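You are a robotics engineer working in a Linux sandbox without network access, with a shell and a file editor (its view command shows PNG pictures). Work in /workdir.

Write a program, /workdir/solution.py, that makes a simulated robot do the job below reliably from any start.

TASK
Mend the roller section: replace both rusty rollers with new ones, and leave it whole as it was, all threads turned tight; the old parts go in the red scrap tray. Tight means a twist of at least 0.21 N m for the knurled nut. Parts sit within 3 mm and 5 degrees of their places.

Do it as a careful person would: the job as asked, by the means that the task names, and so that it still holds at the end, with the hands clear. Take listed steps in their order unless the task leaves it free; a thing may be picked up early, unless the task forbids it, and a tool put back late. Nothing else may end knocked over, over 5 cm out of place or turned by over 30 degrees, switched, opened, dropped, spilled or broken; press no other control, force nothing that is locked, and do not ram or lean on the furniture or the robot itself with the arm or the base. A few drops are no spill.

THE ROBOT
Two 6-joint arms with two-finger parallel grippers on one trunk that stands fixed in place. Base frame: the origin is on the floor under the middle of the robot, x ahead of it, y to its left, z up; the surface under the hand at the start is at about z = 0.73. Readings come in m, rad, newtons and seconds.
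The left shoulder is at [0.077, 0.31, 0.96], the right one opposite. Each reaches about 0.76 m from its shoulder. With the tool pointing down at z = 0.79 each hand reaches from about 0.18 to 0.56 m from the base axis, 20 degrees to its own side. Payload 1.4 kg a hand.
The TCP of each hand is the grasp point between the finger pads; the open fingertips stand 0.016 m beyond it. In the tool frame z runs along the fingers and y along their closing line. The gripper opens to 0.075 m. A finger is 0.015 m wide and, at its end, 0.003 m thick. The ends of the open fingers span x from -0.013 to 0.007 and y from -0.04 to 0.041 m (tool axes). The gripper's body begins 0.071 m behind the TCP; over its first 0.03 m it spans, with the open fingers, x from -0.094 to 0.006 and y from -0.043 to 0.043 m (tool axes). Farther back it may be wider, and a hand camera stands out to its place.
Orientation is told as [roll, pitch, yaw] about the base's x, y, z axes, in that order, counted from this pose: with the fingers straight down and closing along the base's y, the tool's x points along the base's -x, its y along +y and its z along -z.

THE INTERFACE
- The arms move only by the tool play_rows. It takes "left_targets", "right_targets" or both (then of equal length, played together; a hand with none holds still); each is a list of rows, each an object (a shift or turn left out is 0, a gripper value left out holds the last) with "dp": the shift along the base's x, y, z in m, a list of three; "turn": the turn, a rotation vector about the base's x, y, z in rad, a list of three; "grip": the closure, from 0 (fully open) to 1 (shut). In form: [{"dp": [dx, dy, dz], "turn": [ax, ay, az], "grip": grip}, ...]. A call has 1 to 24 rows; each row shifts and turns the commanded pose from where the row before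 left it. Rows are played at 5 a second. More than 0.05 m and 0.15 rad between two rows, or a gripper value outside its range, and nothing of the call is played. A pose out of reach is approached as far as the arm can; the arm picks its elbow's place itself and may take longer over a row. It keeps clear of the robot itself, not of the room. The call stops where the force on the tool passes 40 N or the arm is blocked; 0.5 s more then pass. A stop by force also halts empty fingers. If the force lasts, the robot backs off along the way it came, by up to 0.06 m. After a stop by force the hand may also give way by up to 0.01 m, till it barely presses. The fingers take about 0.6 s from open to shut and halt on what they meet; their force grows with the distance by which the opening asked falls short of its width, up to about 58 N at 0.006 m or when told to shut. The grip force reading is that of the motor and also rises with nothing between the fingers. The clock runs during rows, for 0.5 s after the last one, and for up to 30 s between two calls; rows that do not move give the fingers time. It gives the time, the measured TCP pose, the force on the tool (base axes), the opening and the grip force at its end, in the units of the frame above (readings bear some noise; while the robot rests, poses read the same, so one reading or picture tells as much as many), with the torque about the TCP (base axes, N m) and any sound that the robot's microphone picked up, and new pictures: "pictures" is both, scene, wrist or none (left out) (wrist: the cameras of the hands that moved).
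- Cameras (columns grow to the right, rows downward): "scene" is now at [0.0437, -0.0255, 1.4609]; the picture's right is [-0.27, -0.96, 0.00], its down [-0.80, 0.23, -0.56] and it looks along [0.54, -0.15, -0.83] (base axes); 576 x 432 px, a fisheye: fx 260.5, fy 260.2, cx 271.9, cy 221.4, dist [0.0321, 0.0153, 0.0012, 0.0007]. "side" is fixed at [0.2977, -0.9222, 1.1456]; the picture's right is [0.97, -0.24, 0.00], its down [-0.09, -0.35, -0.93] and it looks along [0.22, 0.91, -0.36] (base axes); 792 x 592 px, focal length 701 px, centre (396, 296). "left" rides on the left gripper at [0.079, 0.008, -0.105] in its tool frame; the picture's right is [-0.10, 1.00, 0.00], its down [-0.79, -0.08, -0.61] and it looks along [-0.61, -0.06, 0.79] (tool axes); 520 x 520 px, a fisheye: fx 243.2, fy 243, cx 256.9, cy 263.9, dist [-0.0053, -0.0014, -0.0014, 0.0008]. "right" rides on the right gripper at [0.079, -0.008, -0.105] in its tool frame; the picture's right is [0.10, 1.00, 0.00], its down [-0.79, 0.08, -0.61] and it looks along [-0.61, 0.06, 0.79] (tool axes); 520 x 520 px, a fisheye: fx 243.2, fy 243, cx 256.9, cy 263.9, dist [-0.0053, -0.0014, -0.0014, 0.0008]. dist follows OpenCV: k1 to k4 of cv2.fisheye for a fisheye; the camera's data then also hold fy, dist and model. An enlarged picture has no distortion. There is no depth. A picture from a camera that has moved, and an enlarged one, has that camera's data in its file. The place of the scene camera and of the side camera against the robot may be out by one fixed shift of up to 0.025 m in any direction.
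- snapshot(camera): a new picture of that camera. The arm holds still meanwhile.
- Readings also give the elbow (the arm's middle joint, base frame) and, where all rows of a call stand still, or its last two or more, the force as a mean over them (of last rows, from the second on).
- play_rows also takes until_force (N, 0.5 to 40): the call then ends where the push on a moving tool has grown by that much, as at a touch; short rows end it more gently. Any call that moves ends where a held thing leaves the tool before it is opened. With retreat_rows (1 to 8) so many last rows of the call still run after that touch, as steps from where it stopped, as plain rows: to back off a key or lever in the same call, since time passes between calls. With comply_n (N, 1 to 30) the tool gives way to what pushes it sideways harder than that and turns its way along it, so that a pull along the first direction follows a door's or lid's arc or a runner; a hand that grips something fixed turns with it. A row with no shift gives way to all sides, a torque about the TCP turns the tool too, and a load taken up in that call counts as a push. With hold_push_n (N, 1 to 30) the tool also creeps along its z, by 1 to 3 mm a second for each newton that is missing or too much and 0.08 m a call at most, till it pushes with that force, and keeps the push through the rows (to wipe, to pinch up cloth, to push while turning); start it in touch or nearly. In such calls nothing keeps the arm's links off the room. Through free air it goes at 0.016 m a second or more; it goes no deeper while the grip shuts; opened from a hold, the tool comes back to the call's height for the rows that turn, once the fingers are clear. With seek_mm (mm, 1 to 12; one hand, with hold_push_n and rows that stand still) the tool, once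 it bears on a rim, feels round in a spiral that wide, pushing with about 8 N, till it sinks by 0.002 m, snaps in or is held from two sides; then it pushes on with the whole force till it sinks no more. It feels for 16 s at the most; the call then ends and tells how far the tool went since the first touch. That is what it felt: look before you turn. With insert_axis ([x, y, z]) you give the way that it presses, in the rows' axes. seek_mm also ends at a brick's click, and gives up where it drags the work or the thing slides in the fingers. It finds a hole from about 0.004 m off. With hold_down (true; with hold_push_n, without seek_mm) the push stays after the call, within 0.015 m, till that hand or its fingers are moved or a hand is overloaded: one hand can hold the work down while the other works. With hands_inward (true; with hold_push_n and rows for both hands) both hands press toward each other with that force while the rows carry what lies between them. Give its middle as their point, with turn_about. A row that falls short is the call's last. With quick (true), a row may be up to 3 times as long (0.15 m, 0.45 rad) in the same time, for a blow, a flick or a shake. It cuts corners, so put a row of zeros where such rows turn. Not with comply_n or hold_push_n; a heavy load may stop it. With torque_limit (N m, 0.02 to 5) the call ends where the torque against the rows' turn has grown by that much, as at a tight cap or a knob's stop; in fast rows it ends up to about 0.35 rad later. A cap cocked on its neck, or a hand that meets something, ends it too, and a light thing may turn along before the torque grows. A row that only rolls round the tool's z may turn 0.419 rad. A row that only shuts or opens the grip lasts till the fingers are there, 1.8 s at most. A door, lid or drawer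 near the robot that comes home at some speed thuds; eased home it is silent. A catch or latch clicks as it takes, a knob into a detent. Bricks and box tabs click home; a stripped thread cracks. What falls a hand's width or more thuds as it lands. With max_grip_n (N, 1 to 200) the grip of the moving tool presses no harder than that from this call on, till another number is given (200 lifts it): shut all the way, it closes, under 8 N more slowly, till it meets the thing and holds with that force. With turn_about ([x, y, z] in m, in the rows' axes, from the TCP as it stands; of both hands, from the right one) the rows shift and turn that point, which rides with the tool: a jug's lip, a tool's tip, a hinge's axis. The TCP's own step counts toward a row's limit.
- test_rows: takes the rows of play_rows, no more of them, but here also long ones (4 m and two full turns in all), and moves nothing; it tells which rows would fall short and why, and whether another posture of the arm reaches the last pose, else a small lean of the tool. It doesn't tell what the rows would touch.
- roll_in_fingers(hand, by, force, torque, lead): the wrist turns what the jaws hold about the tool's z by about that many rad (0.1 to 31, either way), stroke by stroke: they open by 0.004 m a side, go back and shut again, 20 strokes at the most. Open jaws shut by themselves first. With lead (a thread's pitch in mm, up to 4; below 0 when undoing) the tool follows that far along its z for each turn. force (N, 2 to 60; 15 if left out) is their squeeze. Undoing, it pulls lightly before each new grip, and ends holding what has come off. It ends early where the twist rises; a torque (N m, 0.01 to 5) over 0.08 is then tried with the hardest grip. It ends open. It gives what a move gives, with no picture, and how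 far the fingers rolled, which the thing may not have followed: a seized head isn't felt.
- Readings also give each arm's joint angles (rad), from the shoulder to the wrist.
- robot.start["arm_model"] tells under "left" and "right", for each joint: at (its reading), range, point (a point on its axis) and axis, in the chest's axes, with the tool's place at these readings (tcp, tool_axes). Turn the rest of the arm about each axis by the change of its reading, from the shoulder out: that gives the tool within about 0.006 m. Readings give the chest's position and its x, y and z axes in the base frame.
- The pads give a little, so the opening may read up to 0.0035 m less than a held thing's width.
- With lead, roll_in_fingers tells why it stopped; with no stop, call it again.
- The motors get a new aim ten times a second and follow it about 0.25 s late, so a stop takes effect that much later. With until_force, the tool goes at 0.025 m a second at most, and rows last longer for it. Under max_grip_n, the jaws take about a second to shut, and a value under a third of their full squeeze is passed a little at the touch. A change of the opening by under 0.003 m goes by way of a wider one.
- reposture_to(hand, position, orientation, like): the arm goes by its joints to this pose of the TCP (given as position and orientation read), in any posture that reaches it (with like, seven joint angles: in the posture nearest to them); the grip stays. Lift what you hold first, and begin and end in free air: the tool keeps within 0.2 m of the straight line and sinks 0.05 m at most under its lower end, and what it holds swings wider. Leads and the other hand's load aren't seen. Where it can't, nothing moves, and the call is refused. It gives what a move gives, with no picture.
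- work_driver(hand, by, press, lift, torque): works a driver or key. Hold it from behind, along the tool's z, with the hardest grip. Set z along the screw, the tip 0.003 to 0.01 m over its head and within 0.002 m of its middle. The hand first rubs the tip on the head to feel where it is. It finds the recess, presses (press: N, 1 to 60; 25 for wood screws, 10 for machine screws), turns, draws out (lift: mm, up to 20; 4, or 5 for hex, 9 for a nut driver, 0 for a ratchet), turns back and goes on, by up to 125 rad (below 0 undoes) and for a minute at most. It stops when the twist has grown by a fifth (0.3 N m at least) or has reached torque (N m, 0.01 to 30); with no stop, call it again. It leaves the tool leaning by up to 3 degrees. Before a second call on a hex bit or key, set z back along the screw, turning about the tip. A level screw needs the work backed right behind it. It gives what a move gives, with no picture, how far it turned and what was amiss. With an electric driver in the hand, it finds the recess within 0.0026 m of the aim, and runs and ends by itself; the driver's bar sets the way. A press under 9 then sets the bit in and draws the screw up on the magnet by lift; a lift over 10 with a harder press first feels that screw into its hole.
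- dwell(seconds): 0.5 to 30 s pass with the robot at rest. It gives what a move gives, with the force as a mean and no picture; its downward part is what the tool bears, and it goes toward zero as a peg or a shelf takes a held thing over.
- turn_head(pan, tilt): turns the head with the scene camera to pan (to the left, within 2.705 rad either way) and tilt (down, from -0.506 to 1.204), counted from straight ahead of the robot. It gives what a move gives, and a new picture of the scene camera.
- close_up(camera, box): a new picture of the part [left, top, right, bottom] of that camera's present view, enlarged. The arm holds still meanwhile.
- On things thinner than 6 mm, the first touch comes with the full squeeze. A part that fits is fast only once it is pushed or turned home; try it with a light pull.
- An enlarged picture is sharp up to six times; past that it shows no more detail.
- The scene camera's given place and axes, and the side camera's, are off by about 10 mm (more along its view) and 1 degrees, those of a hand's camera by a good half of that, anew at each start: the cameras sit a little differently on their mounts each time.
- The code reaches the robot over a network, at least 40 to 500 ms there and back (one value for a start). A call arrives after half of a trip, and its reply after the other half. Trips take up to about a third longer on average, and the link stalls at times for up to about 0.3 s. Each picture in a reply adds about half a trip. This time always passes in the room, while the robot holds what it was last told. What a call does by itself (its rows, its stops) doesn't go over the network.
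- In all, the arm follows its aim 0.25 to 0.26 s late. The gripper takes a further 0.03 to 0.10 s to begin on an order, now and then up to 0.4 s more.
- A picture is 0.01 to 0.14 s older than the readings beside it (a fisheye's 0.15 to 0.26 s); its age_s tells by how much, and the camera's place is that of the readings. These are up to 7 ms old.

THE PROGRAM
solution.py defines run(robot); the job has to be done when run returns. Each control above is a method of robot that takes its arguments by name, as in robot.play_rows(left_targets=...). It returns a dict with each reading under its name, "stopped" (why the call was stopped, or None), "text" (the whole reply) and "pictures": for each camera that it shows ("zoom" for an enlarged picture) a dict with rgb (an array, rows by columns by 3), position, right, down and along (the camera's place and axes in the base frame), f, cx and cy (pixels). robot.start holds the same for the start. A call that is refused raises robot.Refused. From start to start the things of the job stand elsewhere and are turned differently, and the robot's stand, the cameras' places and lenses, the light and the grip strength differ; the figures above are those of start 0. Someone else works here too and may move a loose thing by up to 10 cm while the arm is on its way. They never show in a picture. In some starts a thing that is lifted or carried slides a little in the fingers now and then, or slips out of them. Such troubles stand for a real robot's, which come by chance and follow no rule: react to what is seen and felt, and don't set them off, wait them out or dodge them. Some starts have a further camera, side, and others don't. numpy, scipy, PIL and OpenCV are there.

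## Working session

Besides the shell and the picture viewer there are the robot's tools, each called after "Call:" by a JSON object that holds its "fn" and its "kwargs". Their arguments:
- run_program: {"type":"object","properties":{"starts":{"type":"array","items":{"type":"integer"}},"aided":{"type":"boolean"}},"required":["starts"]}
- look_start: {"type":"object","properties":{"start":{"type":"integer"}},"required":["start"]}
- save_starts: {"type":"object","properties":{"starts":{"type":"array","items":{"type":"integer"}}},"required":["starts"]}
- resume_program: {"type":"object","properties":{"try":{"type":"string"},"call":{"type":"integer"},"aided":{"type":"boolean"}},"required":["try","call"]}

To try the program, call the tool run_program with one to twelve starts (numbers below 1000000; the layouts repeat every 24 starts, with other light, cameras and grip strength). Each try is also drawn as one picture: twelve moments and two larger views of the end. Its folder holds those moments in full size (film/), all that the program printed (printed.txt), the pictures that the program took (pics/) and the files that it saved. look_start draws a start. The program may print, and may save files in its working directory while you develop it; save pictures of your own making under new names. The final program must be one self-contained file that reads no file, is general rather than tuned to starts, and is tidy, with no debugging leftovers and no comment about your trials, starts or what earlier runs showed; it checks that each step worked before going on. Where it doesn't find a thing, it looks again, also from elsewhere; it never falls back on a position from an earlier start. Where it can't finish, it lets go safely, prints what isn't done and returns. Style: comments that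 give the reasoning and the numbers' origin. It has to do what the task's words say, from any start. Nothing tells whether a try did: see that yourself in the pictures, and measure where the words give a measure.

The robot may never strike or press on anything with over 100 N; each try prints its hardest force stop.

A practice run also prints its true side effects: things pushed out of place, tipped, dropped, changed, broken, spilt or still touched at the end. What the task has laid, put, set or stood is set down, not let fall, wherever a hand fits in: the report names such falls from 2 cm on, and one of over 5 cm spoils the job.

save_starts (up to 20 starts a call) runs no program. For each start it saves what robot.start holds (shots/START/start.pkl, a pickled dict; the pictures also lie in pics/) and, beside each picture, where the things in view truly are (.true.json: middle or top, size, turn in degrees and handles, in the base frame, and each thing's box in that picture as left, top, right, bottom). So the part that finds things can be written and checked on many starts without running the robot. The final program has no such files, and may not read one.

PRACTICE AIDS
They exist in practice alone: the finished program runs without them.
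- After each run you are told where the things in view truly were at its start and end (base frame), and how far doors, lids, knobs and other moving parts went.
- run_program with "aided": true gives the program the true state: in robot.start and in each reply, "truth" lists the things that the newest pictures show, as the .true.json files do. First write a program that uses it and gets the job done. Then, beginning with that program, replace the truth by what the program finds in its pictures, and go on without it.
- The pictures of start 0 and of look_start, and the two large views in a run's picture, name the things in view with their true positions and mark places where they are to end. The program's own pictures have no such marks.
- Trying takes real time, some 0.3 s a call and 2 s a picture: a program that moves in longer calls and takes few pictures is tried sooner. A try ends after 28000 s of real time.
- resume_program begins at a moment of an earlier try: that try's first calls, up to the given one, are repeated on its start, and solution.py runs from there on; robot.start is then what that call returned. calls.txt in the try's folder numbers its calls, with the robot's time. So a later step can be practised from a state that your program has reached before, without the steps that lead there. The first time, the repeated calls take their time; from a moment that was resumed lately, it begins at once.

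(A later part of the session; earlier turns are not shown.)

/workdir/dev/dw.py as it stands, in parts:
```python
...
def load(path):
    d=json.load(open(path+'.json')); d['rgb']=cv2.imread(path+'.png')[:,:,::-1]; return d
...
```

Call:
{"fn": "run_program", "kwargs": {"starts": [312,313,314,315,316,317,318,319,320,321], "aided": false}}

```text
start 312: the program ran to its end; ended at 1595 s after 563 calls; force stops 0; side effects: none; picture: runs/035_start312/film.png
truly, at the start (base frame, m): steel roller middle [0.521, 0.363, 0.75], turned -90.0 degrees; steel roller middle [0.495, -0.055, 0.774], turned -90.0 degrees; steel roller middle [0.502, 0.174, 0.758], turned -125.0 degrees; steel roller middle [0.495, -0.195, 0.774], turned -90.0 degrees; guide bar middle [0.402, -0.09, 0.789], turned -90.0 degrees; guide bar middle [0.588, -0.09, 0.789], turned -90.0 degrees; knurled nut middle [0.402, -0.09, 0.808], turned -90.0 degrees; knurled nut middle [0.588, -0.09, 0.808], turned -90.0 degrees; rusty roller middle [0.495, 0.015, 0.774], turned -90.0 degrees; rusty roller middle [0.495, -0.125, 0.774], turned -90.0 degrees; red scrap tray top [0.465, -0.425, 0.733], turned -90.0 degrees; spare reflector middle [0.445, 0.735, 0.739], turned 10.0 degrees; scrap tray middle [0.465, -0.425, 0.752], turned -90.0 degrees; roller cradle middle [0.523, 0.204, 0.74], turned -125.0 degrees
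truly, at the end (base frame, m): steel roller middle [0.496, 0.015, 0.774], turned -90.0 degrees; steel roller middle [0.495, -0.055, 0.774], turned -90.0 degrees; steel roller middle [0.495, -0.125, 0.774], turned -90.0 degrees; steel roller middle [0.495, -0.195, 0.774], turned -90.0 degrees; guide bar middle [0.402, -0.09, 0.789], turned -90.0 degrees; guide bar middle [0.587, -0.09, 0.789], turned -90.0 degrees; knurled nut middle [0.402, -0.09, 0.808], turned -22.0 degrees; knurled nut middle [0.588, -0.09, 0.808], turned -168.0 degrees; rusty roller middle [0.464, -0.464, 0.754], turned -91.0 degrees; rusty roller middle [0.464, -0.397, 0.754], turned -82.0 degrees; red scrap tray top [0.465, -0.425, 0.733], turned -90.0 degrees; spare reflector middle [0.445, 0.735, 0.739], turned 10.0 degrees
truly, parts that move: brown mailer right front ear turns from 90 (shut) to 0 (open) degrees: -0 at the start, -0 to -0 on the way, -0 at the end; brown mailer right inner wall turns from 90 (shut) to 0 (open) degrees: 0 at the start, 0 to 0 on the way, 0 at the end; brown mailer right wall top turns from 90 (shut) to 0 (open) degrees: 0 at the start, 0 to 0 on the way, 0 at the end; brown mailer right outer wall turns from 90 (shut) to 0 (open) degrees: 0 at the start, 0 to 0 on the way, 0 at the end
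Both rusty rollers are replaced and in the scrap tray, and both nuts are tight.

start 313: the program ran to its end; ended at 1160 s after 445 calls; force stops 0; side effects: none; picture: runs/035_start313/film.png
truly, at the start (base frame, m): steel roller middle [0.324, 0.208, 0.758], turned -98.0 degrees; steel roller middle [0.395, -0.155, 0.774], turned -90.0 degrees; steel roller middle [0.518, 0.042, 0.75], turned 126.0 degrees; steel roller middle [0.395, -0.295, 0.774], turned -90.0 degrees; guide bar middle [0.302, -0.19, 0.789], turned -90.0 degrees; guide bar middle [0.488, -0.19, 0.789], turned -90.0 degrees; knurled nut middle [0.302, -0.19, 0.808], turned -90.0 degrees; knurled nut middle [0.488, -0.19, 0.808], turned -90.0 degrees; rusty roller middle [0.395, -0.085, 0.774], turned -90.0 degrees; rusty roller middle [0.395, -0.225, 0.774], turned -90.0 degrees; red scrap tray top [0.365, -0.525, 0.733], turned -90.0 degrees; roller cradle middle [0.319, 0.172, 0.74], turned -98.0 degrees; scrap tray middle [0.365, -0.525, 0.752], turned -90.0 degrees; leaflet middle [0.707, -0.303, 0.863], turned -87.0 degrees
truly, at the end (base frame, m): steel roller middle [0.393, -0.085, 0.774], turned -90.0 degrees; steel roller middle [0.395, -0.155, 0.774], turned -90.0 degrees; steel roller middle [0.395, -0.225, 0.774], turned 90.0 degrees; steel roller middle [0.395, -0.295, 0.774], turned -90.0 degrees; guide bar middle [0.302, -0.191, 0.789], turned -90.0 degrees; guide bar middle [0.488, -0.19, 0.789], turned -90.0 degrees; knurled nut middle [0.302, -0.19, 0.808], turned -103.0 degrees; knurled nut middle [0.488, -0.19, 0.808], turned -15.0 degrees; rusty roller middle [0.362, -0.56, 0.754], turned -90.0 degrees; rusty roller middle [0.364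, -0.495, 0.754], turned -81.0 degrees; red scrap tray top [0.365, -0.525, 0.733], turned -90.0 degrees; spare reflector middle [0.345, 0.635, 0.739], turned 10.0 degrees; brown mailer right inner wall middle [0.31, 0.761, 0.731], turned to 0.0 degrees (shut 90.0, open 0.0); brown mailer right front ear middle [0.213, 0.835, 0.731], turned to -0.0 degrees (shut 90.0, open 0.0); scrap tray middle [0.365, -0.525, 0.752], turned -90.0 degrees; brown mailer right wall top middle [0.31, 0.795, 0.731], turned to 0.0 degrees (shut 90.0, open 0.0)
truly, parts that move: brown mailer right inner wall turns from 90 (shut) to 0 (open) degrees: 0 at the start, 0 to 0 on the way, 0 at the end; brown mailer right front ear turns from 90 (shut) to 0 (open) degrees: -0 at the start, -0 to -0 on the way, -0 at the end; brown mailer right outer wall turns from 90 (shut) to 0 (open) degrees: 0 at the start, 0 to 0 on the way, 0 at the end; brown mailer right wall top turns from 90 (shut) to 0 (open) degrees: 0 at the start, 0 to 0 on the way, 0 at the end
Both rusty rollers are replaced and in the scrap tray, and both nuts are tight.

start 314: the program ran to its end; ended at 1361 s after 497 calls; force stops 0; side effects: none; picture: runs/035_start314/film.png
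truly, at the start (base frame, m): steel roller middle [0.401, 0.44, 0.75], turned -54.0 degrees; steel roller middle [0.445, -0.005, 0.774], turned -90.0 degrees; steel roller middle [0.57, 0.211, 0.75], turned 142.0 degrees; steel roller middle [0.445, -0.145, 0.774], turned -90.0 degrees; guide bar middle [0.352, -0.04, 0.789], turned -90.0 degrees; guide bar middle [0.538, -0.04, 0.789], turned -90.0 degrees; knurled nut middle [0.352, -0.04, 0.808], turned -90.0 degrees; knurled nut middle [0.538, -0.04, 0.808], turned -90.0 degrees; rusty roller middle [0.445, 0.065, 0.774], turned -90.0 degrees; rusty roller middle [0.445, -0.075, 0.774], turned -90.0 degrees; red scrap tray top [0.415, -0.375, 0.733], turned -90.0 degrees; roller cradle middle [0.415, 0.28, 0.74], turned -90.0 degrees; scrap tray middle [0.415, -0.375, 0.752], turned -90.0 degrees
truly, at the end (base frame, m): steel roller middle [0.445, 0.065, 0.774], turned -90.0 degrees; steel roller middle [0.445, -0.005, 0.774], turned -90.0 degrees; steel roller middle [0.446, -0.075, 0.774], turned 90.0 degrees; steel roller middle [0.445, -0.145, 0.774], turned -90.0 degrees; guide bar middle [0.352, -0.04, 0.789], turned -90.0 degrees; guide bar middle [0.538, -0.039, 0.789], turned -90.0 degrees; knurled nut middle [0.352, -0.04, 0.808], turned -29.0 degrees; knurled nut middle [0.538, -0.04, 0.808], turned -77.0 degrees; rusty roller middle [0.415, -0.404, 0.754], turned -81.0 degrees; rusty roller middle [0.414, -0.346, 0.754], turned -82.0 degrees; red scrap tray top [0.415, -0.375, 0.733], turned -90.0 degrees; spare reflector middle [0.395, 0.785, 0.739], turned 10.0 degrees; divider middle [0.435, -0.805, 0.786], turned -90.0 degrees
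truly, parts that move: brown mailer right inner wall turns from 90 (shut) to 0 (open) degrees: 0 at the start, 0 to 0 on the way, 0 at the end; brown mailer right wall top turns from 90 (shut) to 0 (open) degrees: 0 at the start, 0 to 0 on the way, 0 at the end
Both rusty rollers are replaced and in the scrap tray, and both nuts are tight.

start 315: the program ran to its end; ended at 1553 s after 574 calls; force stops 0; side effects: none; picture: runs/035_start315/film.png
truly, at the start (base frame, m): steel roller middle [0.386, 0.326, 0.75], turned -56.0 degrees; steel roller middle [0.495, -0.055, 0.774], turned -90.0 degrees; steel roller middle [0.53, 0.108, 0.75], turned -89.0 degrees; steel roller middle [0.495, -0.195, 0.774], turned -90.0 degrees; guide bar middle [0.402, -0.09, 0.789], turned -90.0 degrees; guide bar middle [0.588, -0.09, 0.789], turned -90.0 degrees; knurled nut middle [0.402, -0.09, 0.808], turned -90.0 degrees; knurled nut middle [0.588, -0.09, 0.808], turned -90.0 degrees; rusty roller middle [0.495, 0.015, 0.774], turned -90.0 degrees; rusty roller middle [0.495, -0.125, 0.774], turned -90.0 degrees; red scrap tray top [0.465, -0.425, 0.733], turned -90.0 degrees; roller cradle middle [0.465, 0.23, 0.74], turned -90.0 degrees; scrap tray middle [0.465, -0.425, 0.752], turned -90.0 degrees
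truly, at the end (base frame, m): steel roller middle [0.496, 0.015, 0.774], turned -90.0 degrees; steel roller middle [0.495, -0.055, 0.774], turned -90.0 degrees; steel roller middle [0.494, -0.125, 0.774], turned -90.0 degrees; steel roller middle [0.495, -0.195, 0.774], turned -90.0 degrees; guide bar middle [0.402, -0.09, 0.789], turned -90.0 degrees; guide bar middle [0.588, -0.089, 0.789], turned -90.0 degrees; knurled nut middle [0.402, -0.09, 0.808], turned -77.0 degrees; knurled nut middle [0.588, -0.09, 0.808], turned -2.0 degrees; rusty roller middle [0.478, -0.45, 0.754], turned -90.0 degrees; rusty roller middle [0.464, -0.396, 0.754], turned -81.0 degrees; red scrap tray top [0.465, -0.425, 0.733], turned -90.0 degrees; spare reflector middle [0.445, 0.735, 0.739], turned 10.0 degrees; scrap tray middle [0.465, -0.425, 0.752], turned -90.0 degrees
truly, parts that move: brown mailer right front ear turns from 90 (shut) to 0 (open) degrees: -0 at the start, -0 to -0 on the way, -0 at the end; brown mailer right inner wall turns from 90 (shut) to 0 (open) degrees: 0 at the start, 0 to 0 on the way, 0 at the end; brown mailer right wall top turns from 90 (shut) to 0 (open) degrees: 0 at the start, 0 to 0 on the way, 0 at the end; brown mailer right outer wall turns from 90 (shut) to 0 (open) degrees: 0 at the start, 0 to 0 on the way, 0 at the end
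Both rusty rollers are replaced and in the scrap tray, and both nuts are tight.

start 316: the program ran to its end; ended at 1775 s after 665 calls; force stops 1, the hardest at 40 N; side effects: none; picture: runs/035_start316/film.png
truly, at the start (base frame, m): steel roller middle [0.436, 0.271, 0.75], turned -73.0 degrees; steel roller middle [0.545, -0.105, 0.774], turned -90.0 degrees; steel roller middle [0.417, 0.061, 0.75], turned 93.0 degrees; steel roller middle [0.545, -0.245, 0.774], turned -90.0 degrees; guide bar middle [0.452, -0.14, 0.789], turned -90.0 degrees; guide bar middle [0.638, -0.14, 0.789], turned -90.0 degrees; knurled nut middle [0.452, -0.14, 0.808], turned -90.0 degrees; knurled nut middle [0.638, -0.14, 0.808], turned -90.0 degrees; rusty roller middle [0.545, -0.035, 0.774], turned -90.0 degrees; rusty roller middle [0.545, -0.175, 0.774], turned -90.0 degrees; red scrap tray top [0.515, -0.475, 0.733], turned -90.0 degrees; roller cradle middle [0.515, 0.18, 0.74], turned -90.0 degrees; scrap tray middle [0.515, -0.475, 0.752], turned -90.0 degrees
truly, at the end (base frame, m): steel roller middle [0.545, -0.035, 0.774], turned -90.0 degrees; steel roller middle [0.545, -0.105, 0.774], turned -90.0 degrees; steel roller middle [0.544, -0.175, 0.774], turned 90.0 degrees; steel roller middle [0.545, -0.245, 0.774], turned -90.0 degrees; guide bar middle [0.452, -0.14, 0.789], turned -90.0 degrees; guide bar middle [0.638, -0.14, 0.789], turned -90.0 degrees; knurled nut middle [0.452, -0.14, 0.808], turned -27.0 degrees; knurled nut middle [0.638, -0.14, 0.808], turned -90.0 degrees; rusty roller middle [0.5, -0.501, 0.754], turned -90.0 degrees; rusty roller middle [0.514, -0.447, 0.754], turned -99.0 degrees; red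 scrap tray top [0.515, -0.475, 0.733], turned -90.0 degrees; brown mailer right front ear middle [0.363, 0.885, 0.731], turned to -0.0 degrees (shut 90.0, open 0.0); spare reflector middle [0.495, 0.685, 0.739], turned 10.0 degrees; scrap tray middle [0.515, -0.475, 0.752], turned -90.0 degrees
truly, parts that move: brown mailer right front ear turns from 90 (shut) to 0 (open) degrees: -0 at the start, -0 to -0 on the way, -0 at the end; brown mailer right inner wall turns from 90 (shut) to 0 (open) degrees: 0 at the start, 0 to 0 on the way, 0 at the end; brown mailer right wall top turns from 90 (shut) to 0 (open) degrees: 0 at the start, 0 to 0 on the way, 0 at the end; brown mailer right outer wall turns from 90 (shut) to 0 (open) degrees: 0 at the start, 0 to 0 on the way, 0 at the end
Both rusty rollers are replaced and in the scrap tray, and both nuts are tight.

start 317: the program ran to its end; ended at 1717 s after 588 calls; force stops 0; side effects: none; picture: runs/035_start317/film.png
truly, at the start (base frame, m): steel roller middle [0.435, 0.297, 0.75], turned 58.0 degrees; steel roller middle [0.495, -0.155, 0.774], turned -90.0 degrees; steel roller middle [0.503, 0.066, 0.758], turned -62.0 degrees; steel roller middle [0.495, -0.295, 0.774], turned -90.0 degrees; guide bar middle [0.402, -0.19, 0.789], turned -90.0 degrees; guide bar middle [0.588, -0.19, 0.789], turned -90.0 degrees; knurled nut middle [0.402, -0.19, 0.808], turned -90.0 degrees; knurled nut middle [0.588, -0.19, 0.808], turned -90.0 degrees; rusty roller middle [0.495, -0.085, 0.774], turned -90.0 degrees; rusty roller middle [0.495, -0.225, 0.774], turned -90.0 degrees; red scrap tray top [0.465, -0.525, 0.733], turned -90.0 degrees; roller cradle middle [0.486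, 0.098, 0.74], turned -62.0 degrees; scrap tray middle [0.465, -0.525, 0.752], turned -90.0 degrees
truly, at the end (base frame, m): steel roller middle [0.495, -0.085, 0.774], turned 90.0 degrees; steel roller middle [0.495, -0.155, 0.774], turned -90.0 degrees; steel roller middle [0.493, -0.225, 0.774], turned -90.0 degrees; steel roller middle [0.495, -0.295, 0.774], turned -90.0 degrees; guide bar middle [0.402, -0.191, 0.789], turned -90.0 degrees; guide bar middle [0.588, -0.19, 0.789], turned -90.0 degrees; knurled nut middle [0.402, -0.19, 0.808], turned -107.0 degrees; knurled nut middle [0.588, -0.19, 0.808], turned -96.0 degrees; rusty roller middle [0.46, -0.56, 0.754], turned -90.0 degrees; rusty roller middle [0.464, -0.497, 0.754], turned -81.0 degrees; red scrap tray top [0.465, -0.525, 0.733], turned -90.0 degrees; brown mailer right front ear middle [0.313, 0.835, 0.731], turned to -0.0 degrees (shut 90.0, open 0.0); spare reflector middle [0.445, 0.635, 0.739], turned 10.0 degrees; brown mailer right inner wall middle [0.41, 0.761, 0.731], turned to 0.0 degrees (shut 90.0, open 0.0); brown mailer right wall top middle [0.41, 0.795, 0.731], turned to 0.0 degrees (shut 90.0, open 0.0); scrap tray middle [0.465, -0.525, 0.752], turned -90.0 degrees
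truly, parts that move: brown mailer right inner wall turns from 90 (shut) to 0 (open) degrees: 0 at the start, 0 to 0 on the way, 0 at the end; brown mailer right front ear turns from 90 (shut) to 0 (open) degrees: -0 at the start, -0 to -0 on the way, -0 at the end; brown mailer right wall top turns from 90 (shut) to 0 (open) degrees: 0 at the start, 0 to 0 on the way, 0 at the end; brown mailer right outer wall turns from 90 (shut) to 0 (open) degrees: 0 at the start, 0 to 0 on the way, 0 at the end
Both rusty rollers are replaced and in the scrap tray, and both nuts are tight.

start 318: the program ran to its end; ended at 1331 s after 508 calls; force stops 0; side effects: none; picture: runs/035_start318/film.png
truly, at the start (base frame, m): steel roller middle [0.471, 0.108, 0.75], turned 105.0 degrees; steel roller middle [0.445, -0.055, 0.774], turned -90.0 degrees; steel roller middle [0.548, 0.2, 0.758], turned -88.0 degrees; steel roller middle [0.445, -0.195, 0.774], turned -90.0 degrees; guide bar middle [0.352, -0.09, 0.789], turned -90.0 degrees; guide bar middle [0.538, -0.09, 0.789], turned -90.0 degrees; knurled nut middle [0.352, -0.09, 0.808], turned -90.0 degrees; knurled nut middle [0.538, -0.09, 0.808], turned -90.0 degrees; rusty roller middle [0.445, 0.015, 0.774], turned -90.0 degrees; rusty roller middle [0.445, -0.125, 0.774], turned -90.0 degrees; red scrap tray top [0.415, -0.425, 0.733], turned -90.0 degrees; scrap tray middle [0.415, -0.425, 0.752], turned -90.0 degrees; spare reflector middle [0.395, 0.735, 0.739], turned 10.0 degrees; roller cradle middle [0.547, 0.236, 0.74], turned -88.0 degrees
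truly, at the end (base frame, m): steel roller middle [0.444, -0.125, 0.774], turned 90.0 degrees; steel roller middle [0.445, -0.055, 0.774], turned -90.0 degrees; steel roller middle [0.445, 0.015, 0.774], turned -90.0 degrees; steel roller middle [0.445, -0.195, 0.774], turned -90.0 degrees; guide bar middle [0.352, -0.09, 0.789], turned -90.0 degrees; guide bar middle [0.538, -0.09, 0.789], turned -90.0 degrees; knurled nut middle [0.352, -0.09, 0.808], turned -25.0 degrees; knurled nut middle [0.538, -0.09, 0.808], turned -84.0 degrees; rusty roller middle [0.414, -0.462, 0.754], turned -90.0 degrees; rusty roller middle [0.415, -0.398, 0.754], turned -82.0 degrees; red scrap tray top [0.415, -0.425, 0.733], turned -90.0 degrees; spare reflector middle [0.395, 0.735, 0.739], turned 10.0 degrees; divider middle [0.435, -0.855, 0.786], turned -90.0 degrees; scrap tray middle [0.415, -0.425, 0.752], turned -90.0 degrees; brown mailer right inner wall middle [0.36, 0.861, 0.731], turned to 0.0 degrees (shut 90.0, open 0.0); brown mailer right front ear middle [0.263, 0.935, 0.731], turned to -0.0 degrees (shut 90.0, open 0.0)
truly, parts that move: brown mailer right inner wall turns from 90 (shut) to 0 (open) degrees: 0 at the start, 0 to 0 on the way, 0 at the end; brown mailer right front ear turns from 90 (shut) to 0 (open) degrees: -0 at the start, -0 to -0 on the way, -0 at the end; brown mailer right wall top turns from 90 (shut) to 0 (open) degrees: 0 at the start, 0 to 0 on the way, 0 at the end
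Both rusty rollers are replaced and in the scrap tray, and both nuts are tight.

start 319: the program ran to its end; ended at 1173 s after 448 calls; force stops 0; side effects: none; picture: runs/035_start319/film.png
truly, at the start (base frame, m): steel roller middle [0.462, 0.329, 0.758], turned -102.0 degrees; steel roller middle [0.395, -0.005, 0.774], turned -90.0 degrees; steel roller middle [0.347, 0.182, 0.75], turned 81.0 degrees; steel roller middle [0.395, -0.145, 0.774], turned -90.0 degrees; guide bar middle [0.302, -0.04, 0.789], turned -90.0 degrees; guide bar middle [0.488, -0.04, 0.789], turned -90.0 degrees; knurled nut middle [0.302, -0.04, 0.808], turned -90.0 degrees; knurled nut middle [0.488, -0.04, 0.808], turned -90.0 degrees; rusty roller middle [0.395, 0.065, 0.774], turned -90.0 degrees; rusty roller middle [0.395, -0.075, 0.774], turned -90.0 degrees; red scrap tray top [0.365, -0.375, 0.733], turned -90.0 degrees; roller cradle middle [0.455, 0.294, 0.74], turned -102.0 degrees; scrap tray middle [0.365, -0.375, 0.752], turned -90.0 degrees; leaflet middle [0.666, -0.105, 0.863], turned -78.0 degrees
truly, at the end (base frame, m): steel roller middle [0.396, 0.065, 0.774], turned -90.0 degrees; steel roller middle [0.395, -0.005, 0.774], turned -90.0 degrees; steel roller middle [0.396, -0.075, 0.774], turned 90.0 degrees; steel roller middle [0.395, -0.145, 0.774], turned -90.0 degrees; guide bar middle [0.302, -0.041, 0.789], turned -90.0 degrees; guide bar middle [0.488, -0.04, 0.789], turned -90.0 degrees; knurled nut middle [0.302, -0.04, 0.808], turned -37.0 degrees; knurled nut middle [0.488, -0.04, 0.808], turned -22.0 degrees; rusty roller middle [0.377, -0.412, 0.754], turned -90.0 degrees; rusty roller middle [0.365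, -0.348, 0.754], turned -82.0 degrees; red scrap tray top [0.365, -0.375, 0.733], turned -90.0 degrees; divider middle [0.385, -0.805, 0.786], turned -90.0 degrees; spare reflector middle [0.345, 0.785, 0.739], turned 10.0 degrees; scrap tray middle [0.365, -0.375, 0.752], turned -90.0 degrees; slotted stand middle [0.385, -0.855, 0.745], turned -90.0 degrees; order card middle [0.385, -0.906, 0.775], turned 0.0 degrees
truly, parts that move: brown mailer right inner wall turns from 90 (shut) to 0 (open) degrees: 0 at the start, 0 to 0 on the way, 0 at the end
Both rusty rollers are replaced and in the scrap tray, and both nuts are tight.

start 320: the program ran to its end; ended at 1240 s after 480 calls; force stops 0; side effects: none; picture: runs/035_start320/film.png
truly, at the start (base frame, m): steel roller middle [0.426, 0.302, 0.75], turned -93.0 degrees; steel roller middle [0.395, -0.105, 0.774], turned -90.0 degrees; steel roller middle [0.298, 0.087, 0.75], turned -108.0 degrees; steel roller middle [0.395, -0.245, 0.774], turned -90.0 degrees; guide bar middle [0.302, -0.14, 0.789], turned -90.0 degrees; guide bar middle [0.488, -0.14, 0.789], turned -90.0 degrees; knurled nut middle [0.302, -0.14, 0.808], turned -90.0 degrees; knurled nut middle [0.488, -0.14, 0.808], turned -90.0 degrees; rusty roller middle [0.395, -0.035, 0.774], turned -90.0 degrees; rusty roller middle [0.395, -0.175, 0.774], turned -90.0 degrees; red scrap tray top [0.365, -0.475, 0.733], turned -90.0 degrees; roller cradle middle [0.365, 0.181, 0.74], turned -90.0 degrees; scrap tray middle [0.365, -0.475, 0.752], turned -90.0 degrees; leaflet middle [0.686, -0.129, 0.863], turned -92.0 degrees
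truly, at the end (base frame, m): steel roller middle [0.394, -0.035, 0.774], turned -90.0 degrees; steel roller middle [0.395, -0.105, 0.774], turned -90.0 degrees; steel roller middle [0.392, -0.175, 0.774], turned -90.0 degrees; steel roller middle [0.395, -0.245, 0.774], turned -90.0 degrees; guide bar middle [0.302, -0.141, 0.789], turned -90.0 degrees; guide bar middle [0.488, -0.14, 0.789], turned -90.0 degrees; knurled nut middle [0.302, -0.14, 0.808], turned -113.0 degrees; knurled nut middle [0.488, -0.14, 0.808], turned -20.0 degrees; rusty roller middle [0.363, -0.501, 0.754], turned -90.0 degrees; rusty roller middle [0.363, -0.445, 0.754], turned -82.0 degrees; red scrap tray top [0.365, -0.475, 0.733], turned -90.0 degrees; spare reflector middle [0.345, 0.685, 0.739], turned 10.0 degrees; brown mailer right inner wall middle [0.31, 0.811, 0.731], turned to 0.0 degrees (shut 90.0, open 0.0); scrap tray middle [0.365, -0.475, 0.752], turned -90.0 degrees; brown mailer right front ear middle [0.213, 0.885, 0.731], turned to -0.0 degrees (shut 90.0, open 0.0); brown mailer right wall top middle [0.31, 0.845, 0.731], turned to 0.0 degrees (shut 90.0, open 0.0)
truly, parts that move: brown mailer right inner wall turns from 90 (shut) to 0 (open) degrees: 0 at the start, 0 to 0 on the way, 0 at the end; brown mailer right front ear turns from 90 (shut) to 0 (open) degrees: -0 at the start, -0 to -0 on the way, -0 at the end; brown mailer right wall top turns from 90 (shut) to 0 (open) degrees: 0 at the start, 0 to 0 on the way, 0 at the end; brown mailer right outer wall turns from 90 (shut) to 0 (open) degrees: 0 at the start, 0 to 0 on the way, 0 at the end
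Both rusty rollers are replaced and in the scrap tray, and both nuts are tight.

start 321: the program ran to its end; ended at 1577 s after 583 calls; force stops 0; side effects: none; picture: runs/035_start321/film.png
truly, at the start (base frame, m): steel roller middle [0.564, 0.228, 0.75], turned 82.0 degrees; steel roller middle [0.445, 0.045, 0.774], turned -90.0 degrees; steel roller middle [0.448, 0.337, 0.758], turned -87.0 degrees; steel roller middle [0.445, -0.095, 0.774], turned -90.0 degrees; guide bar middle [0.352, 0.01, 0.789], turned -90.0 degrees; guide bar middle [0.538, 0.01, 0.789], turned -90.0 degrees; knurled nut middle [0.352, 0.01, 0.808], turned -90.0 degrees; knurled nut middle [0.538, 0.01, 0.808], turned -90.0 degrees; rusty roller middle [0.445, 0.115, 0.774], turned -90.0 degrees; rusty roller middle [0.445, -0.025, 0.774], turned -90.0 degrees; red scrap tray top [0.415, -0.325, 0.733], turned -90.0 degrees; scrap tray middle [0.415, -0.325, 0.752], turned -90.0 degrees; roller cradle middle [0.446, 0.373, 0.74], turned -87.0 degrees; leaflet middle [0.708, -0.088, 0.863], turned -85.0 degrees
truly, at the end (base frame, m): steel roller middle [0.445, -0.025, 0.774], turned 90.0 degrees; steel roller middle [0.445, 0.045, 0.774], turned -90.0 degrees; steel roller middle [0.444, 0.115, 0.774], turned -90.0 degrees; steel roller middle [0.445, -0.095, 0.774], turned -90.0 degrees; guide bar middle [0.352, 0.011, 0.789], turned -90.0 degrees; guide bar middle [0.537, 0.01, 0.789], turned -90.0 degrees; knurled nut middle [0.352, 0.01, 0.808], turned -43.0 degrees; knurled nut middle [0.538, 0.01, 0.808], turned -52.0 degrees; rusty roller middle [0.413, -0.366, 0.754], turned -90.0 degrees; rusty roller middle [0.415, -0.301, 0.754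], turned -81.0 degrees; red scrap tray top [0.415, -0.325, 0.733], turned -90.0 degrees; divider middle [0.435, -0.755, 0.786], turned -90.0 degrees; spare reflector middle [0.395, 0.835, 0.739], turned 10.0 degrees; slotted stand middle [0.435, -0.805, 0.745], turned -90.0 degrees; order card middle [0.435, -0.856, 0.775], turned 0.0 degrees
Both rusty rollers are replaced and in the scrap tray, and both nuts are tight.
```

```bash
cd /workdir; ls runs/035_start320 runs/035_start320/pics | tail -12; python3 - <<'EOF'
import json,glob
for f in sorted(glob.glob('shots/8/pics/*scene*.true.json'))[:1]:
    d=json.load(open(f)); d=d if isinstance(d,list) else d.get('things',d)
    for t in d:
        if 'roller' in t['name'] or 'bar' in t['name']: print({k:v for k,v in t.items() if k!='box'})
EOF
grep -h CENTRE runs/03[24]_*/out.txt | cut -c1-100
```

```text
451_right.json
451_right.png
454_right.json
454_right.png
460_right.json
460_right.png
463_right.json
463_right.png
471_right.json
471_right.png
532_right.json
532_right.png
{'name': 'steel roller', 'centre': [0.426, 0.302, 0.75], 'size': [0.04, 0.2, 0.04], 'yaw': -93.0, 'tilt': 0, 'foot_top_z': [0.73, 0.77]}
{'name': 'steel roller', 'centre': [0.395, -0.105, 0.774], 'size': [0.04, 0.2, 0.04], 'yaw': -90.0, 'tilt': 0, 'foot_top_z': [0.754, 0.794]}
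{'name': 'steel roller', 'centre': [0.298, 0.087, 0.75], 'size': [0.04, 0.2, 0.04], 'yaw': -108.0, 'tilt': 111, 'foot_top_z': [0.724, 0.776]}
{'name': 'steel roller', 'centre': [0.395, -0.245, 0.774], 'size': [0.04, 0.2, 0.04], 'yaw': -90.0, 'tilt': 0, 'foot_top_z': [0.754, 0.794]}
{'name': 'guide bar', 'centre': [0.302, -0.14, 0.789], 'size': [0.32, 0.016, 0.018], 'yaw': -90.0, 'tilt': 0, 'foot_top_z': [0.78, 0.798]}
{'name': 'guide bar', 'centre': [0.488, -0.14, 0.789], 'size': [0.32, 0.016, 0.018], 'yaw': -90.0, 'tilt': 0, 'foot_top_z': [0.78, 0.798]}
{'name': 'rusty roller', 'centre': [0.395, -0.035, 0.774], 'size': [0.04, 0.2, 0.04], 'yaw': -90.0, 'tilt': 0, 'foot_top_z': [0.754, 0.794]}
{'name': 'rusty roller', 'centre': [0.395, -0.175, 0.774], 'size': [0.04, 0.2, 0.04], 'yaw': -90.0, 'tilt': 0, 'foot_top_z': [0.754, 0.794]}
{'name': 'roller cradle', 'centre': [0.365, 0.181, 0.74], 'size': [0.15, 0.14, 0.02], 'yaw': -90.0, 'tilt': 0, 'foot_top_z': [0.73, 0.75]}
[238 674]  CENTRE seat [  0.1 -35.1] 1.1 0.2
[263 729]  CENTRE seat [  1.3 105. ] 1.3 1.2 -0.1
```

View /workdir/runs/035_start320/film.png

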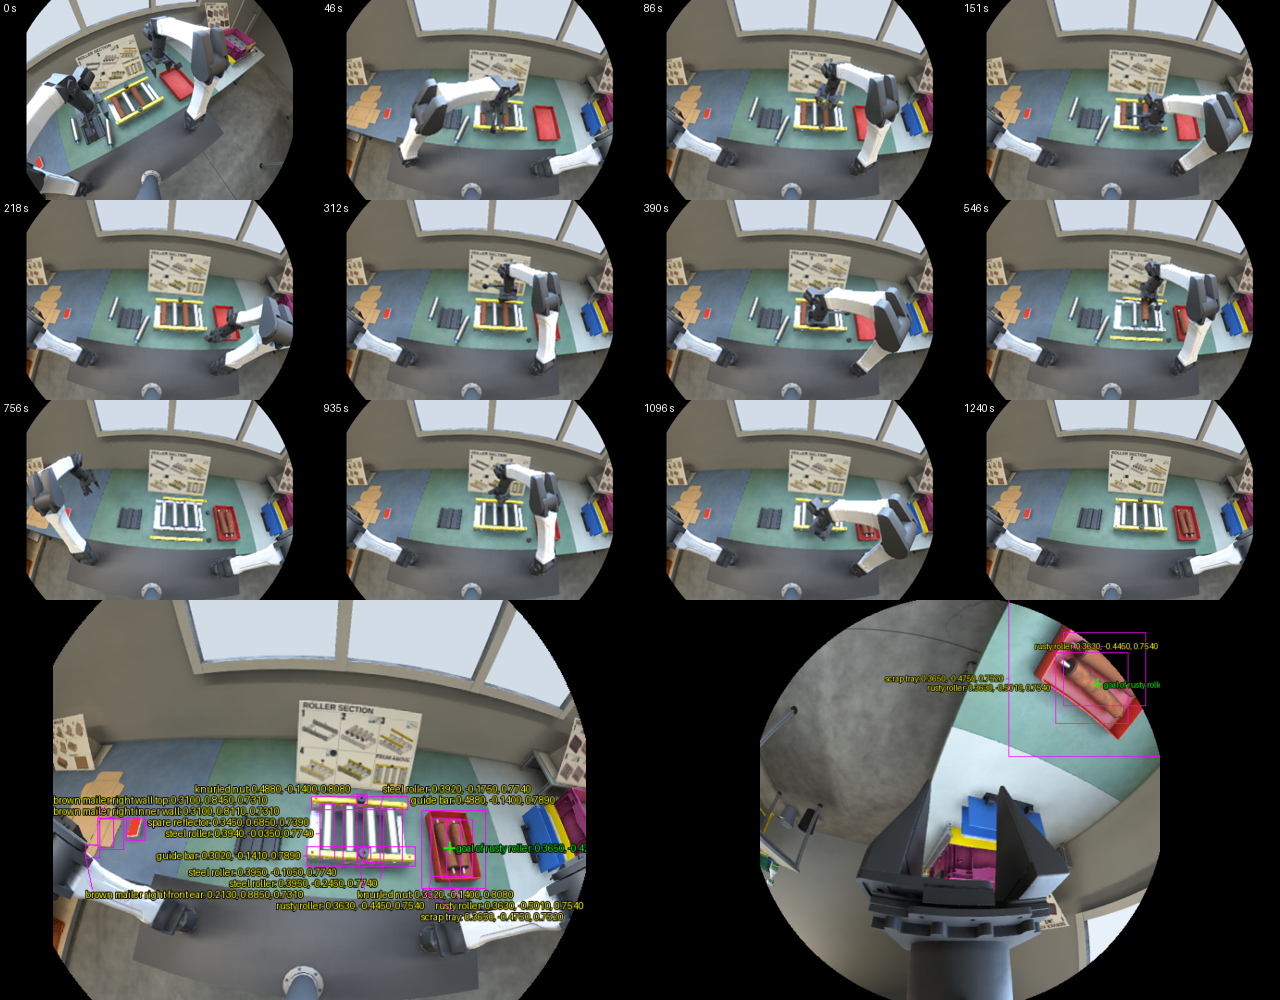

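```bash
cd /workdir; for r in runs/0{27,28,29,30,31,32,34}_*; do [ -f $r/out.txt ] && grep -h "locate new roller" $r/out.txt | sed "s|^|${r##*/} |"; done | python3 -c "
import sys,re,numpy as np
rows=[]
for l in sys.stdin:
    b=re.findall(r'\[([^\]]*)\]',l)
    if len(b)<3: continue
    p=np.array(b[1].split(),float)
    if abs(p[0])<6 and abs(p[2]-44)<4:
        e=np.array(b[3].split(),float) if len(b)>3 else [np.nan]*3
        rows.append((p[0],p[2]-44,e[0],p[0]-e[0])); print(l.split()[0][:3]+l.split()[0][9:],'u %.1f z %.1f true %.1f;'%(p[0],p[2]-44,p[0]-e[0]),end=' ')
r=np.array(rows); print(); print(np.nanmean(r,0),np.nanstd(r,0))
"; cat src/p20_fit.py
```

```text
02748 u -1.6 z 1.7 true -1.0; 02748 u -0.2 z 1.6 true 2.0; 02750 u 2.0 z 0.4 true 3.0; 02750 u 1.2 z -0.3 true 1.0; 02751 u 0.6 z 0.7 true 1.0; 02751 u -5.1 z 3.8 true -2.0; 02751 u -4.8 z 2.4 true -2.0; 02751 u 5.6 z -3.0 true 3.0; 02751 u -3.5 z 0.7 true -2.0; 02751 u -4.0 z 1.2 true -2.0; 02751 u 1.6 z 0.6 true 2.0; 02756 u -2.9 z 0.6 true -3.0; 02756 u -3.0 z -0.1 true -3.0; 02756 u -1.3 z -0.1 true -2.0; 02756 u -0.6 z 0.1 true -1.0; 02757 u 0.1 z 0.5 true 1.0; 02757 u -0.7 z 0.0 true -1.0; 02759 u 0.3 z -0.1 true 0.0; 02759 u 1.1 z 0.7 true 0.0; 02760 u 1.1 z -0.4 true 2.0; 02760 u 2.0 z -0.5 true 1.0; 02763 u -1.1 z -0.9 true -2.0; 02763 u -0.7 z 1.2 true -1.0; 02769 u 0.8 z 0.3 true 0.4; 02769 u 1.5 z -0.5 true 1.1; 02770 u -1.7 z 1.1 true 0.0; 02771 u -3.5 z 1.7 true -2.0; 02771 u -4.7 z 1.3 true -2.0; 02771 u -1.3 z 1.1 true 1.0; 02771 u 2.4 z -0.1 true 2.0; 02858 u 1.1 z -0.5 true 0.3; 02858 u 1.8 z -0.5 true 1.0; 02859 u 0.5 z 1.3 true 2.0; 02859 u 0.6 z 0.9 true 0.0; 02870 u -1.1 z -0.1 true -1.0; 02870 u 1.3 z 0.1 true 1.0; 02872 u -2.4 z -0.1 true -1.0; 02872 u -2.0 z 0.2 true -1.0; 02873 u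 -1.5 z -0.1 true -1.0; 02873 u -0.7 z -0.4 true 0.0; 02874 u 1.1 z 1.4 true 2.0; 02874 u 2.4 z 0.2 true 2.0; 02875 u -0.9 z 0.4 true 0.0; 02875 u -1.8 z 1.9 true 0.0; 02877 u -1.4 z -0.2 true -1.0; 02877 u -2.4 z 0.7 true -1.0; 032240 u 0.1 z 1.1 true 2.0; 032240 u -0.5 z 0.8 true 1.0; 032242 u 0.1 z 0.6 true 1.0; 032242 u 1.5 z 0.3 true 1.0; 032243 u 2.4 z -0.1 true 3.0; 032243 u 1.3 z -0.4 true 2.0; 032244 u -0.9 z 0.6 true 1.0; 032244 u 0.5 z 0.9 true 2.0; 032245 u 1.8 z -0.2 true 2.0; 032245 u -1.1 z 0.8 true 1.0; 032247 u 0.4 z -0.5 true 1.0; 032247 u -0.2 z 0.4 true 0.0; 032249 u 0.3 z 0.4 true 1.0; 032249 u -1.5 z 0.4 true -1.0; 032252 u 3.3 z -0.5 true 3.0; 032252 u 1.8 z -0.3 true 3.0; 032252 u 1.9 z -0.6 true 3.0; 032252 u 2.2 z 1.1 true 2.0; 032254 u -0.1 z -0.4 true 0.0; 032254 u 0.6 z -0.4 true 0.0; 032256 u 1.6 z 0.3 true 3.0; 032256 u -2.5 z 0.6 true -1.0; 032261 u 1.2 z -0.2 true 1.0; 032261 u -1.6 z -1.2 true -1.7; 034250 u 0.3 z -0.4 true 0.3; 034250 u 1.7 z -0.5 true 1.1; 
[-0.15555556  0.32638889 -0.5375      0.38194444] [2.00547091 0.91530096 1.06594214 1.59489867]


# ---- Fitting models to the edges in a picture ----

# Typical colours of what the cameras see. Only their hue tells one edge from another, since light and exposure
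# vary; "dark" things are told by brightness, and bare steel mirrors anything, so it only has to differ.
TABLE, YELLOW, RUST, BLUE, STEEL, DARK, RED, HOLE, HAND, MIRROR, SHEEN = range(11)
COLOURS = np.array([(105, 150, 135), (230, 215, 80), (150, 85, 60), (40, 80, 170), (150, 152, 152), (40, 42, 48),
                    (200, 45, 45), (60, 50, 20), (35, 35, 33), (115, 140, 130), (130, 145, 175)], float)


def edge_colour(a, b):
    """The direction in colour space of a step from stuff a to stuff b; zero where any step will do."""
    step = COLOURS[b] - COLOURS[a]
    dark = {a, b} & {DARK, HOLE, HAND}
    if dark and not {a, b} & {BLUE, RUST}:
        return unit(step)
    if {a, b} <= {TABLE, STEEL, MIRROR, SHEEN}:
        return np.zeros(3)
    return unit(step - step.mean())


EDGE_COLOURS = np.array([[edge_colour(a, b) for b in range(len(COLOURS))] for a in range(len(COLOURS))])


def cast(eye, rays, bodies):
    """For each ray: the distance to the first solid, its stuff, and the index of its body (-1 for the table)."""
    depth = np.full(len(rays), np.inf)
    stuff = np.full(len(rays), TABLE)
    owner = np.full(len(rays), -1)
    for index, body in enumerate(bodies):
        local_eye, local_rays = apply(inv(body.T), eye), rays @ body.T[:3, :3]
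        ends = (np.array([body.low - 1e-4, body.high + 1e-4])[:, None] - local_eye) / (local_rays + 1e-12)
        near = np.flatnonzero(ends.min(0).max(1) < ends.max(0).min(1))
        for solid in body.solids if len(near) else ():
            t = solid.hit(local_eye, local_rays[near])
            first = t < depth[near]
            depth[near[first]], stuff[near[first]], owner[near[first]] = t[first], solid.stuff, index
    # A glossy black top mirrors the room only when it is seen at a low angle, under 25 degrees.
    stuff[(stuff == SHEEN) & (rays[:, 2] < -0.42)] = DARK
    return depth, stuff, owner


class Outline:
    """Points on those edges of the `traced` bodies that a view should show, and how they move in the picture
    when the bodies move by a twist about the point `about`."""

    def __init__(self, view, traced, others, about, spacing=3.5):
        eye = view.T[:3, 3]
        points, tangents = [], []
        for body in traced:
            local_eye = apply(inv(body.T), eye)
            for solid in body.solids:
                if solid.traced:
                    for p, t in solid.outline(local_eye, spacing / view.f[0]):
                        points.append(apply(body.T, p))
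                        tangents.append(t @ body.T[:3, :3].T)
        points, tangents = np.vstack(points), np.vstack(tangents)
        keep = view.shows(view.project(points), 5) & ((points - eye) @ view.T[:3, 2] > 0.01)
        points, tangents = points[keep], tangents[keep]
        pixels = view.project(points)
        along = unit(view.project(points + 1e-5 * tangents) - pixels)
        normals = np.column_stack([-along[:, 1], along[:, 0]])
        n = len(points)
        rays = np.vstack([unit(points - eye), view.rays(pixels - 1.5 * normals), view.rays(pixels + 1.5 * normals)])
        depth, stuff, owner = cast(eye, rays, list(traced) + list(others))
        reach = np.linalg.norm(points - eye, axis=1)
        before, after = stuff[n:2 * n], stuff[2 * n:]
        keep = depth[:n] > reach - 0.0006
        for side in (slice(n, 2 * n), slice(2 * n, None)):
            keep &= (owner[side] < len(traced)) | (depth[side] > reach - 0.002)
        # Within one stuff only a step in depth on bright steel gives an edge that can be counted on.
        gap = np.abs(np.minimum(depth[n:2 * n], 9) - np.minimum(depth[2 * n:], 9))
        keep &= (before != after) | ((before == STEEL) & (gap > 0.008))
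        keep &= ~(np.isin(before, (DARK, HAND)) & np.isin(after, (DARK, HAND)))
        self.points, self.pixels, self.normals = points[keep], pixels[keep], normals[keep]
        self.colours = EDGE_COLOURS[before[keep], after[keep]]
        self.free = ~self.colours.any(1)
        steps = [np.broadcast_to(a, self.points.shape) for a in (X, Y, Z)]
        steps += [np.cross(a, self.points - about) for a in (X, Y, Z)]
        self.flow = np.stack([(view.project(self.points + 1e-5 * s) - self.pixels) / 1e-5 for s in steps], -1)
        self.slopes = np.einsum("ni,nik->nk", self.normals, self.flow)
        # Edges of a known colour are the surer ones. And since the sides of a long thing fit even if it has slid
        # along itself, the few edges that run across it count up to as much as all the rest.
        across = (self.slopes[:, :3] @ traced[0].T[:3, 0]) ** 2
        across = np.minimum(across * len(across) / (across.sum() + 1e-9), 8)
        self.counts = np.where(self.free, 0.4, 1) * (1 + across)

    def __len__(self):
        return len(self.points)

    def strength(self, gradient):
        """How much a colour gradient (n x m x 3) looks like the edge expected at each point."""
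        size = np.linalg.norm(gradient, axis=-1)
        agree = np.einsum("nmc,nc->nm", gradient, self.colours)
        return np.where(self.free[:, None], 0.5 * size, np.maximum(agree, 0)), size


def search(view, outline, root, rng):
    """The best of many twists drawn from a prior (`root` is a square root of its covariance). The picture is
    blurred at first and sharpened as the draws close in on the best ones."""
    pick = np.linspace(0, len(outline) - 1, min(len(outline), 260)).astype(int)
    pixels, normals, flow = outline.pixels[pick], outline.normals[pick], outline.flow[pick] @ root
    colours, free = outline.colours[pick], outline.free[pick]
    scatter = np.sqrt((flow ** 2).sum((1, 2)).mean())
    draws = rng.normal(size=(1500, root.shape[1]))
    draws[0] = 0
    blur = np.clip(scatter / 4, 1.0, 6.0)
    width = 1.0
    for _ in range(5):
        image = cv2.GaussianBlur(view.rgb, (0, 0), blur)
        places = pixels[:, None] + np.einsum("nik,hk->nhi", flow, draws)
        offset = (blur + 0.5) * normals[:, None]
        step = view.sample(places + offset, image) - view.sample(places - offset, image)
        value = np.where(free[:, None], 0.3 * np.linalg.norm(step, axis=-1), np.einsum("nhc,nc->nh", step, colours))
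        # A step of 35 grey levels is a clear edge; a stronger one must not outvote many weaker ones.
        score = np.average(np.tanh(value / 35), 0, outline.counts[pick]) - 0.004 * (draws ** 2).sum(1)
        best = draws[np.argsort(-score)[:20]]
        width *= 0.5
        draws = np.vstack([best, best[rng.integers(0, 20, 500)] + width * rng.normal(size=(500, root.shape[1]))])
        blur = max(1.0, 0.65 * blur)
    return root @ best[0]


def match(view, outline, reach):
    """Offsets along the normals to the nearest good edges, their weights (zero where there is none), and how much
    brighter their near sides are than their far sides."""
    offsets = np.arange(-reach - 1.5, reach + 1.6, 0.5)
    along = np.column_stack([outline.normals[:, 1], -outline.normals[:, 0]])
    line = outline.pixels[:, None] + offsets[None, :, None] * outline.normals[:, None]
    profile = sum(view.sample(line + side * along[:, None]) for side in (-1, 0, 1)) / 3
    strength, size = outline.strength((profile[:, 4:] - profile[:, :-4]) / 2)
    offsets = offsets[2:-2]
    peak = (size[:, 1:-1] >= size[:, :-2]) & (size[:, 1:-1] > size[:, 2:])
    # Slopes of 12 grey levels a pixel stand well clear of the cameras' grain.
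    merit = peak * np.tanh(strength[:, 1:-1] / 12) * np.exp(-0.5 * (offsets[1:-1] / (0.7 * reach)) ** 2)
    k = merit.argmax(1) + 1
    rows = np.arange(len(k))
    low, mid, high = size[rows, k - 1], size[rows, k], size[rows, k + 1]
    found = offsets[k] + 0.25 * (low - high) / np.minimum(low - 2 * mid + high, -1e-6)
    weight = np.tanh(strength[rows, k] / 12) * (merit.max(1) > 0.12)
    sides = np.array([profile[rows, k + 2 + np.clip(side, -k - 2, len(offsets) + 1 - k)] for side in (-5, 5)])
    light = np.log(sides @ (0.3, 0.6, 0.1) + 10) + 0.5 * np.clip((np.median(sides, -1) - 215) / 30, 0, 1)
    return np.where(weight > 0, found, 0), weight, light[0] - light[1]


def fit(view, traced, others, about, root, twist=None):
    """Moves the `traced` bodies as one until their edges lie on those of the picture, from a first twist or else
    from a search. Returns the motion, the share of the expected edges that were found there, and the information
    that the picture gave on the twist. The bodies themselves are left as they were."""

    def outline_at(twist):
        motion = moved(np.eye(4), twist, about)
        return Outline(view, [b.at(motion @ b.T) for b in traced], others, about + twist[:3])

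    lost = np.eye(4), 0.0, np.zeros((6, 6))
    if twist is None:
        outline = outline_at(np.zeros(6))
        if len(outline) < 12:
            return lost
        twist = search(view, outline, root, np.random.default_rng(0))
    state = np.r_[np.linalg.lstsq(root, twist, rcond=None)[0], 0]
    for reach in (5, 3, 2.5, 2):
        outline = outline_at(twist)
        if len(outline) < 12:
            return lost
        found, weight, glare = match(view, outline, reach)
        # Bright areas bleed into dark ones, by 0.1 to 0.4 pixels for each unit of glare. Left out, that would make
        # a bright thing seem nearer than it is, so it is fitted as well.
        found -= (0.25 + 0.15 * state[-1]) * glare
        slopes, A = (np.column_stack([part, 0.15 * glare]) for part in (outline.slopes, outline.slopes @ root))
        step = np.zeros(len(state))
        for scale in (reach / 2, reach / 3, reach / 4, reach / 5):
            # Neighbouring points err alike, so each counts as if it were good to 1.5 pixels only.
            w = weight / (1 + ((found - A @ step) / scale) ** 2) ** 2 / 1.5 ** 2
            step = np.linalg.solve((A.T * w) @ A + np.eye(len(state)), (A.T * w) @ found - state)
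        state = state + step
        twist = root @ state[:-1]
    share = np.average((weight > 0.25) & (np.abs(found - A @ step) < 1.0), weights=outline.counts)
    both = (slopes.T * w) @ slopes
    return moved(np.eye(4), twist, about), share, both[:6, :6] - np.outer(both[6, :6], both[6, :6]) / (both[6, 6] + 1)


def spread(shift, turn, T=np.eye(4)):
    """The root of a prior with these standard deviations along and about the axes of T (m, degrees)."""
    sizes = np.r_[np.broadcast_to(shift, 3), np.radians(np.broadcast_to(turn, 3))]
    return np.kron(np.eye(2), T[:3, :3]) * sizes
```

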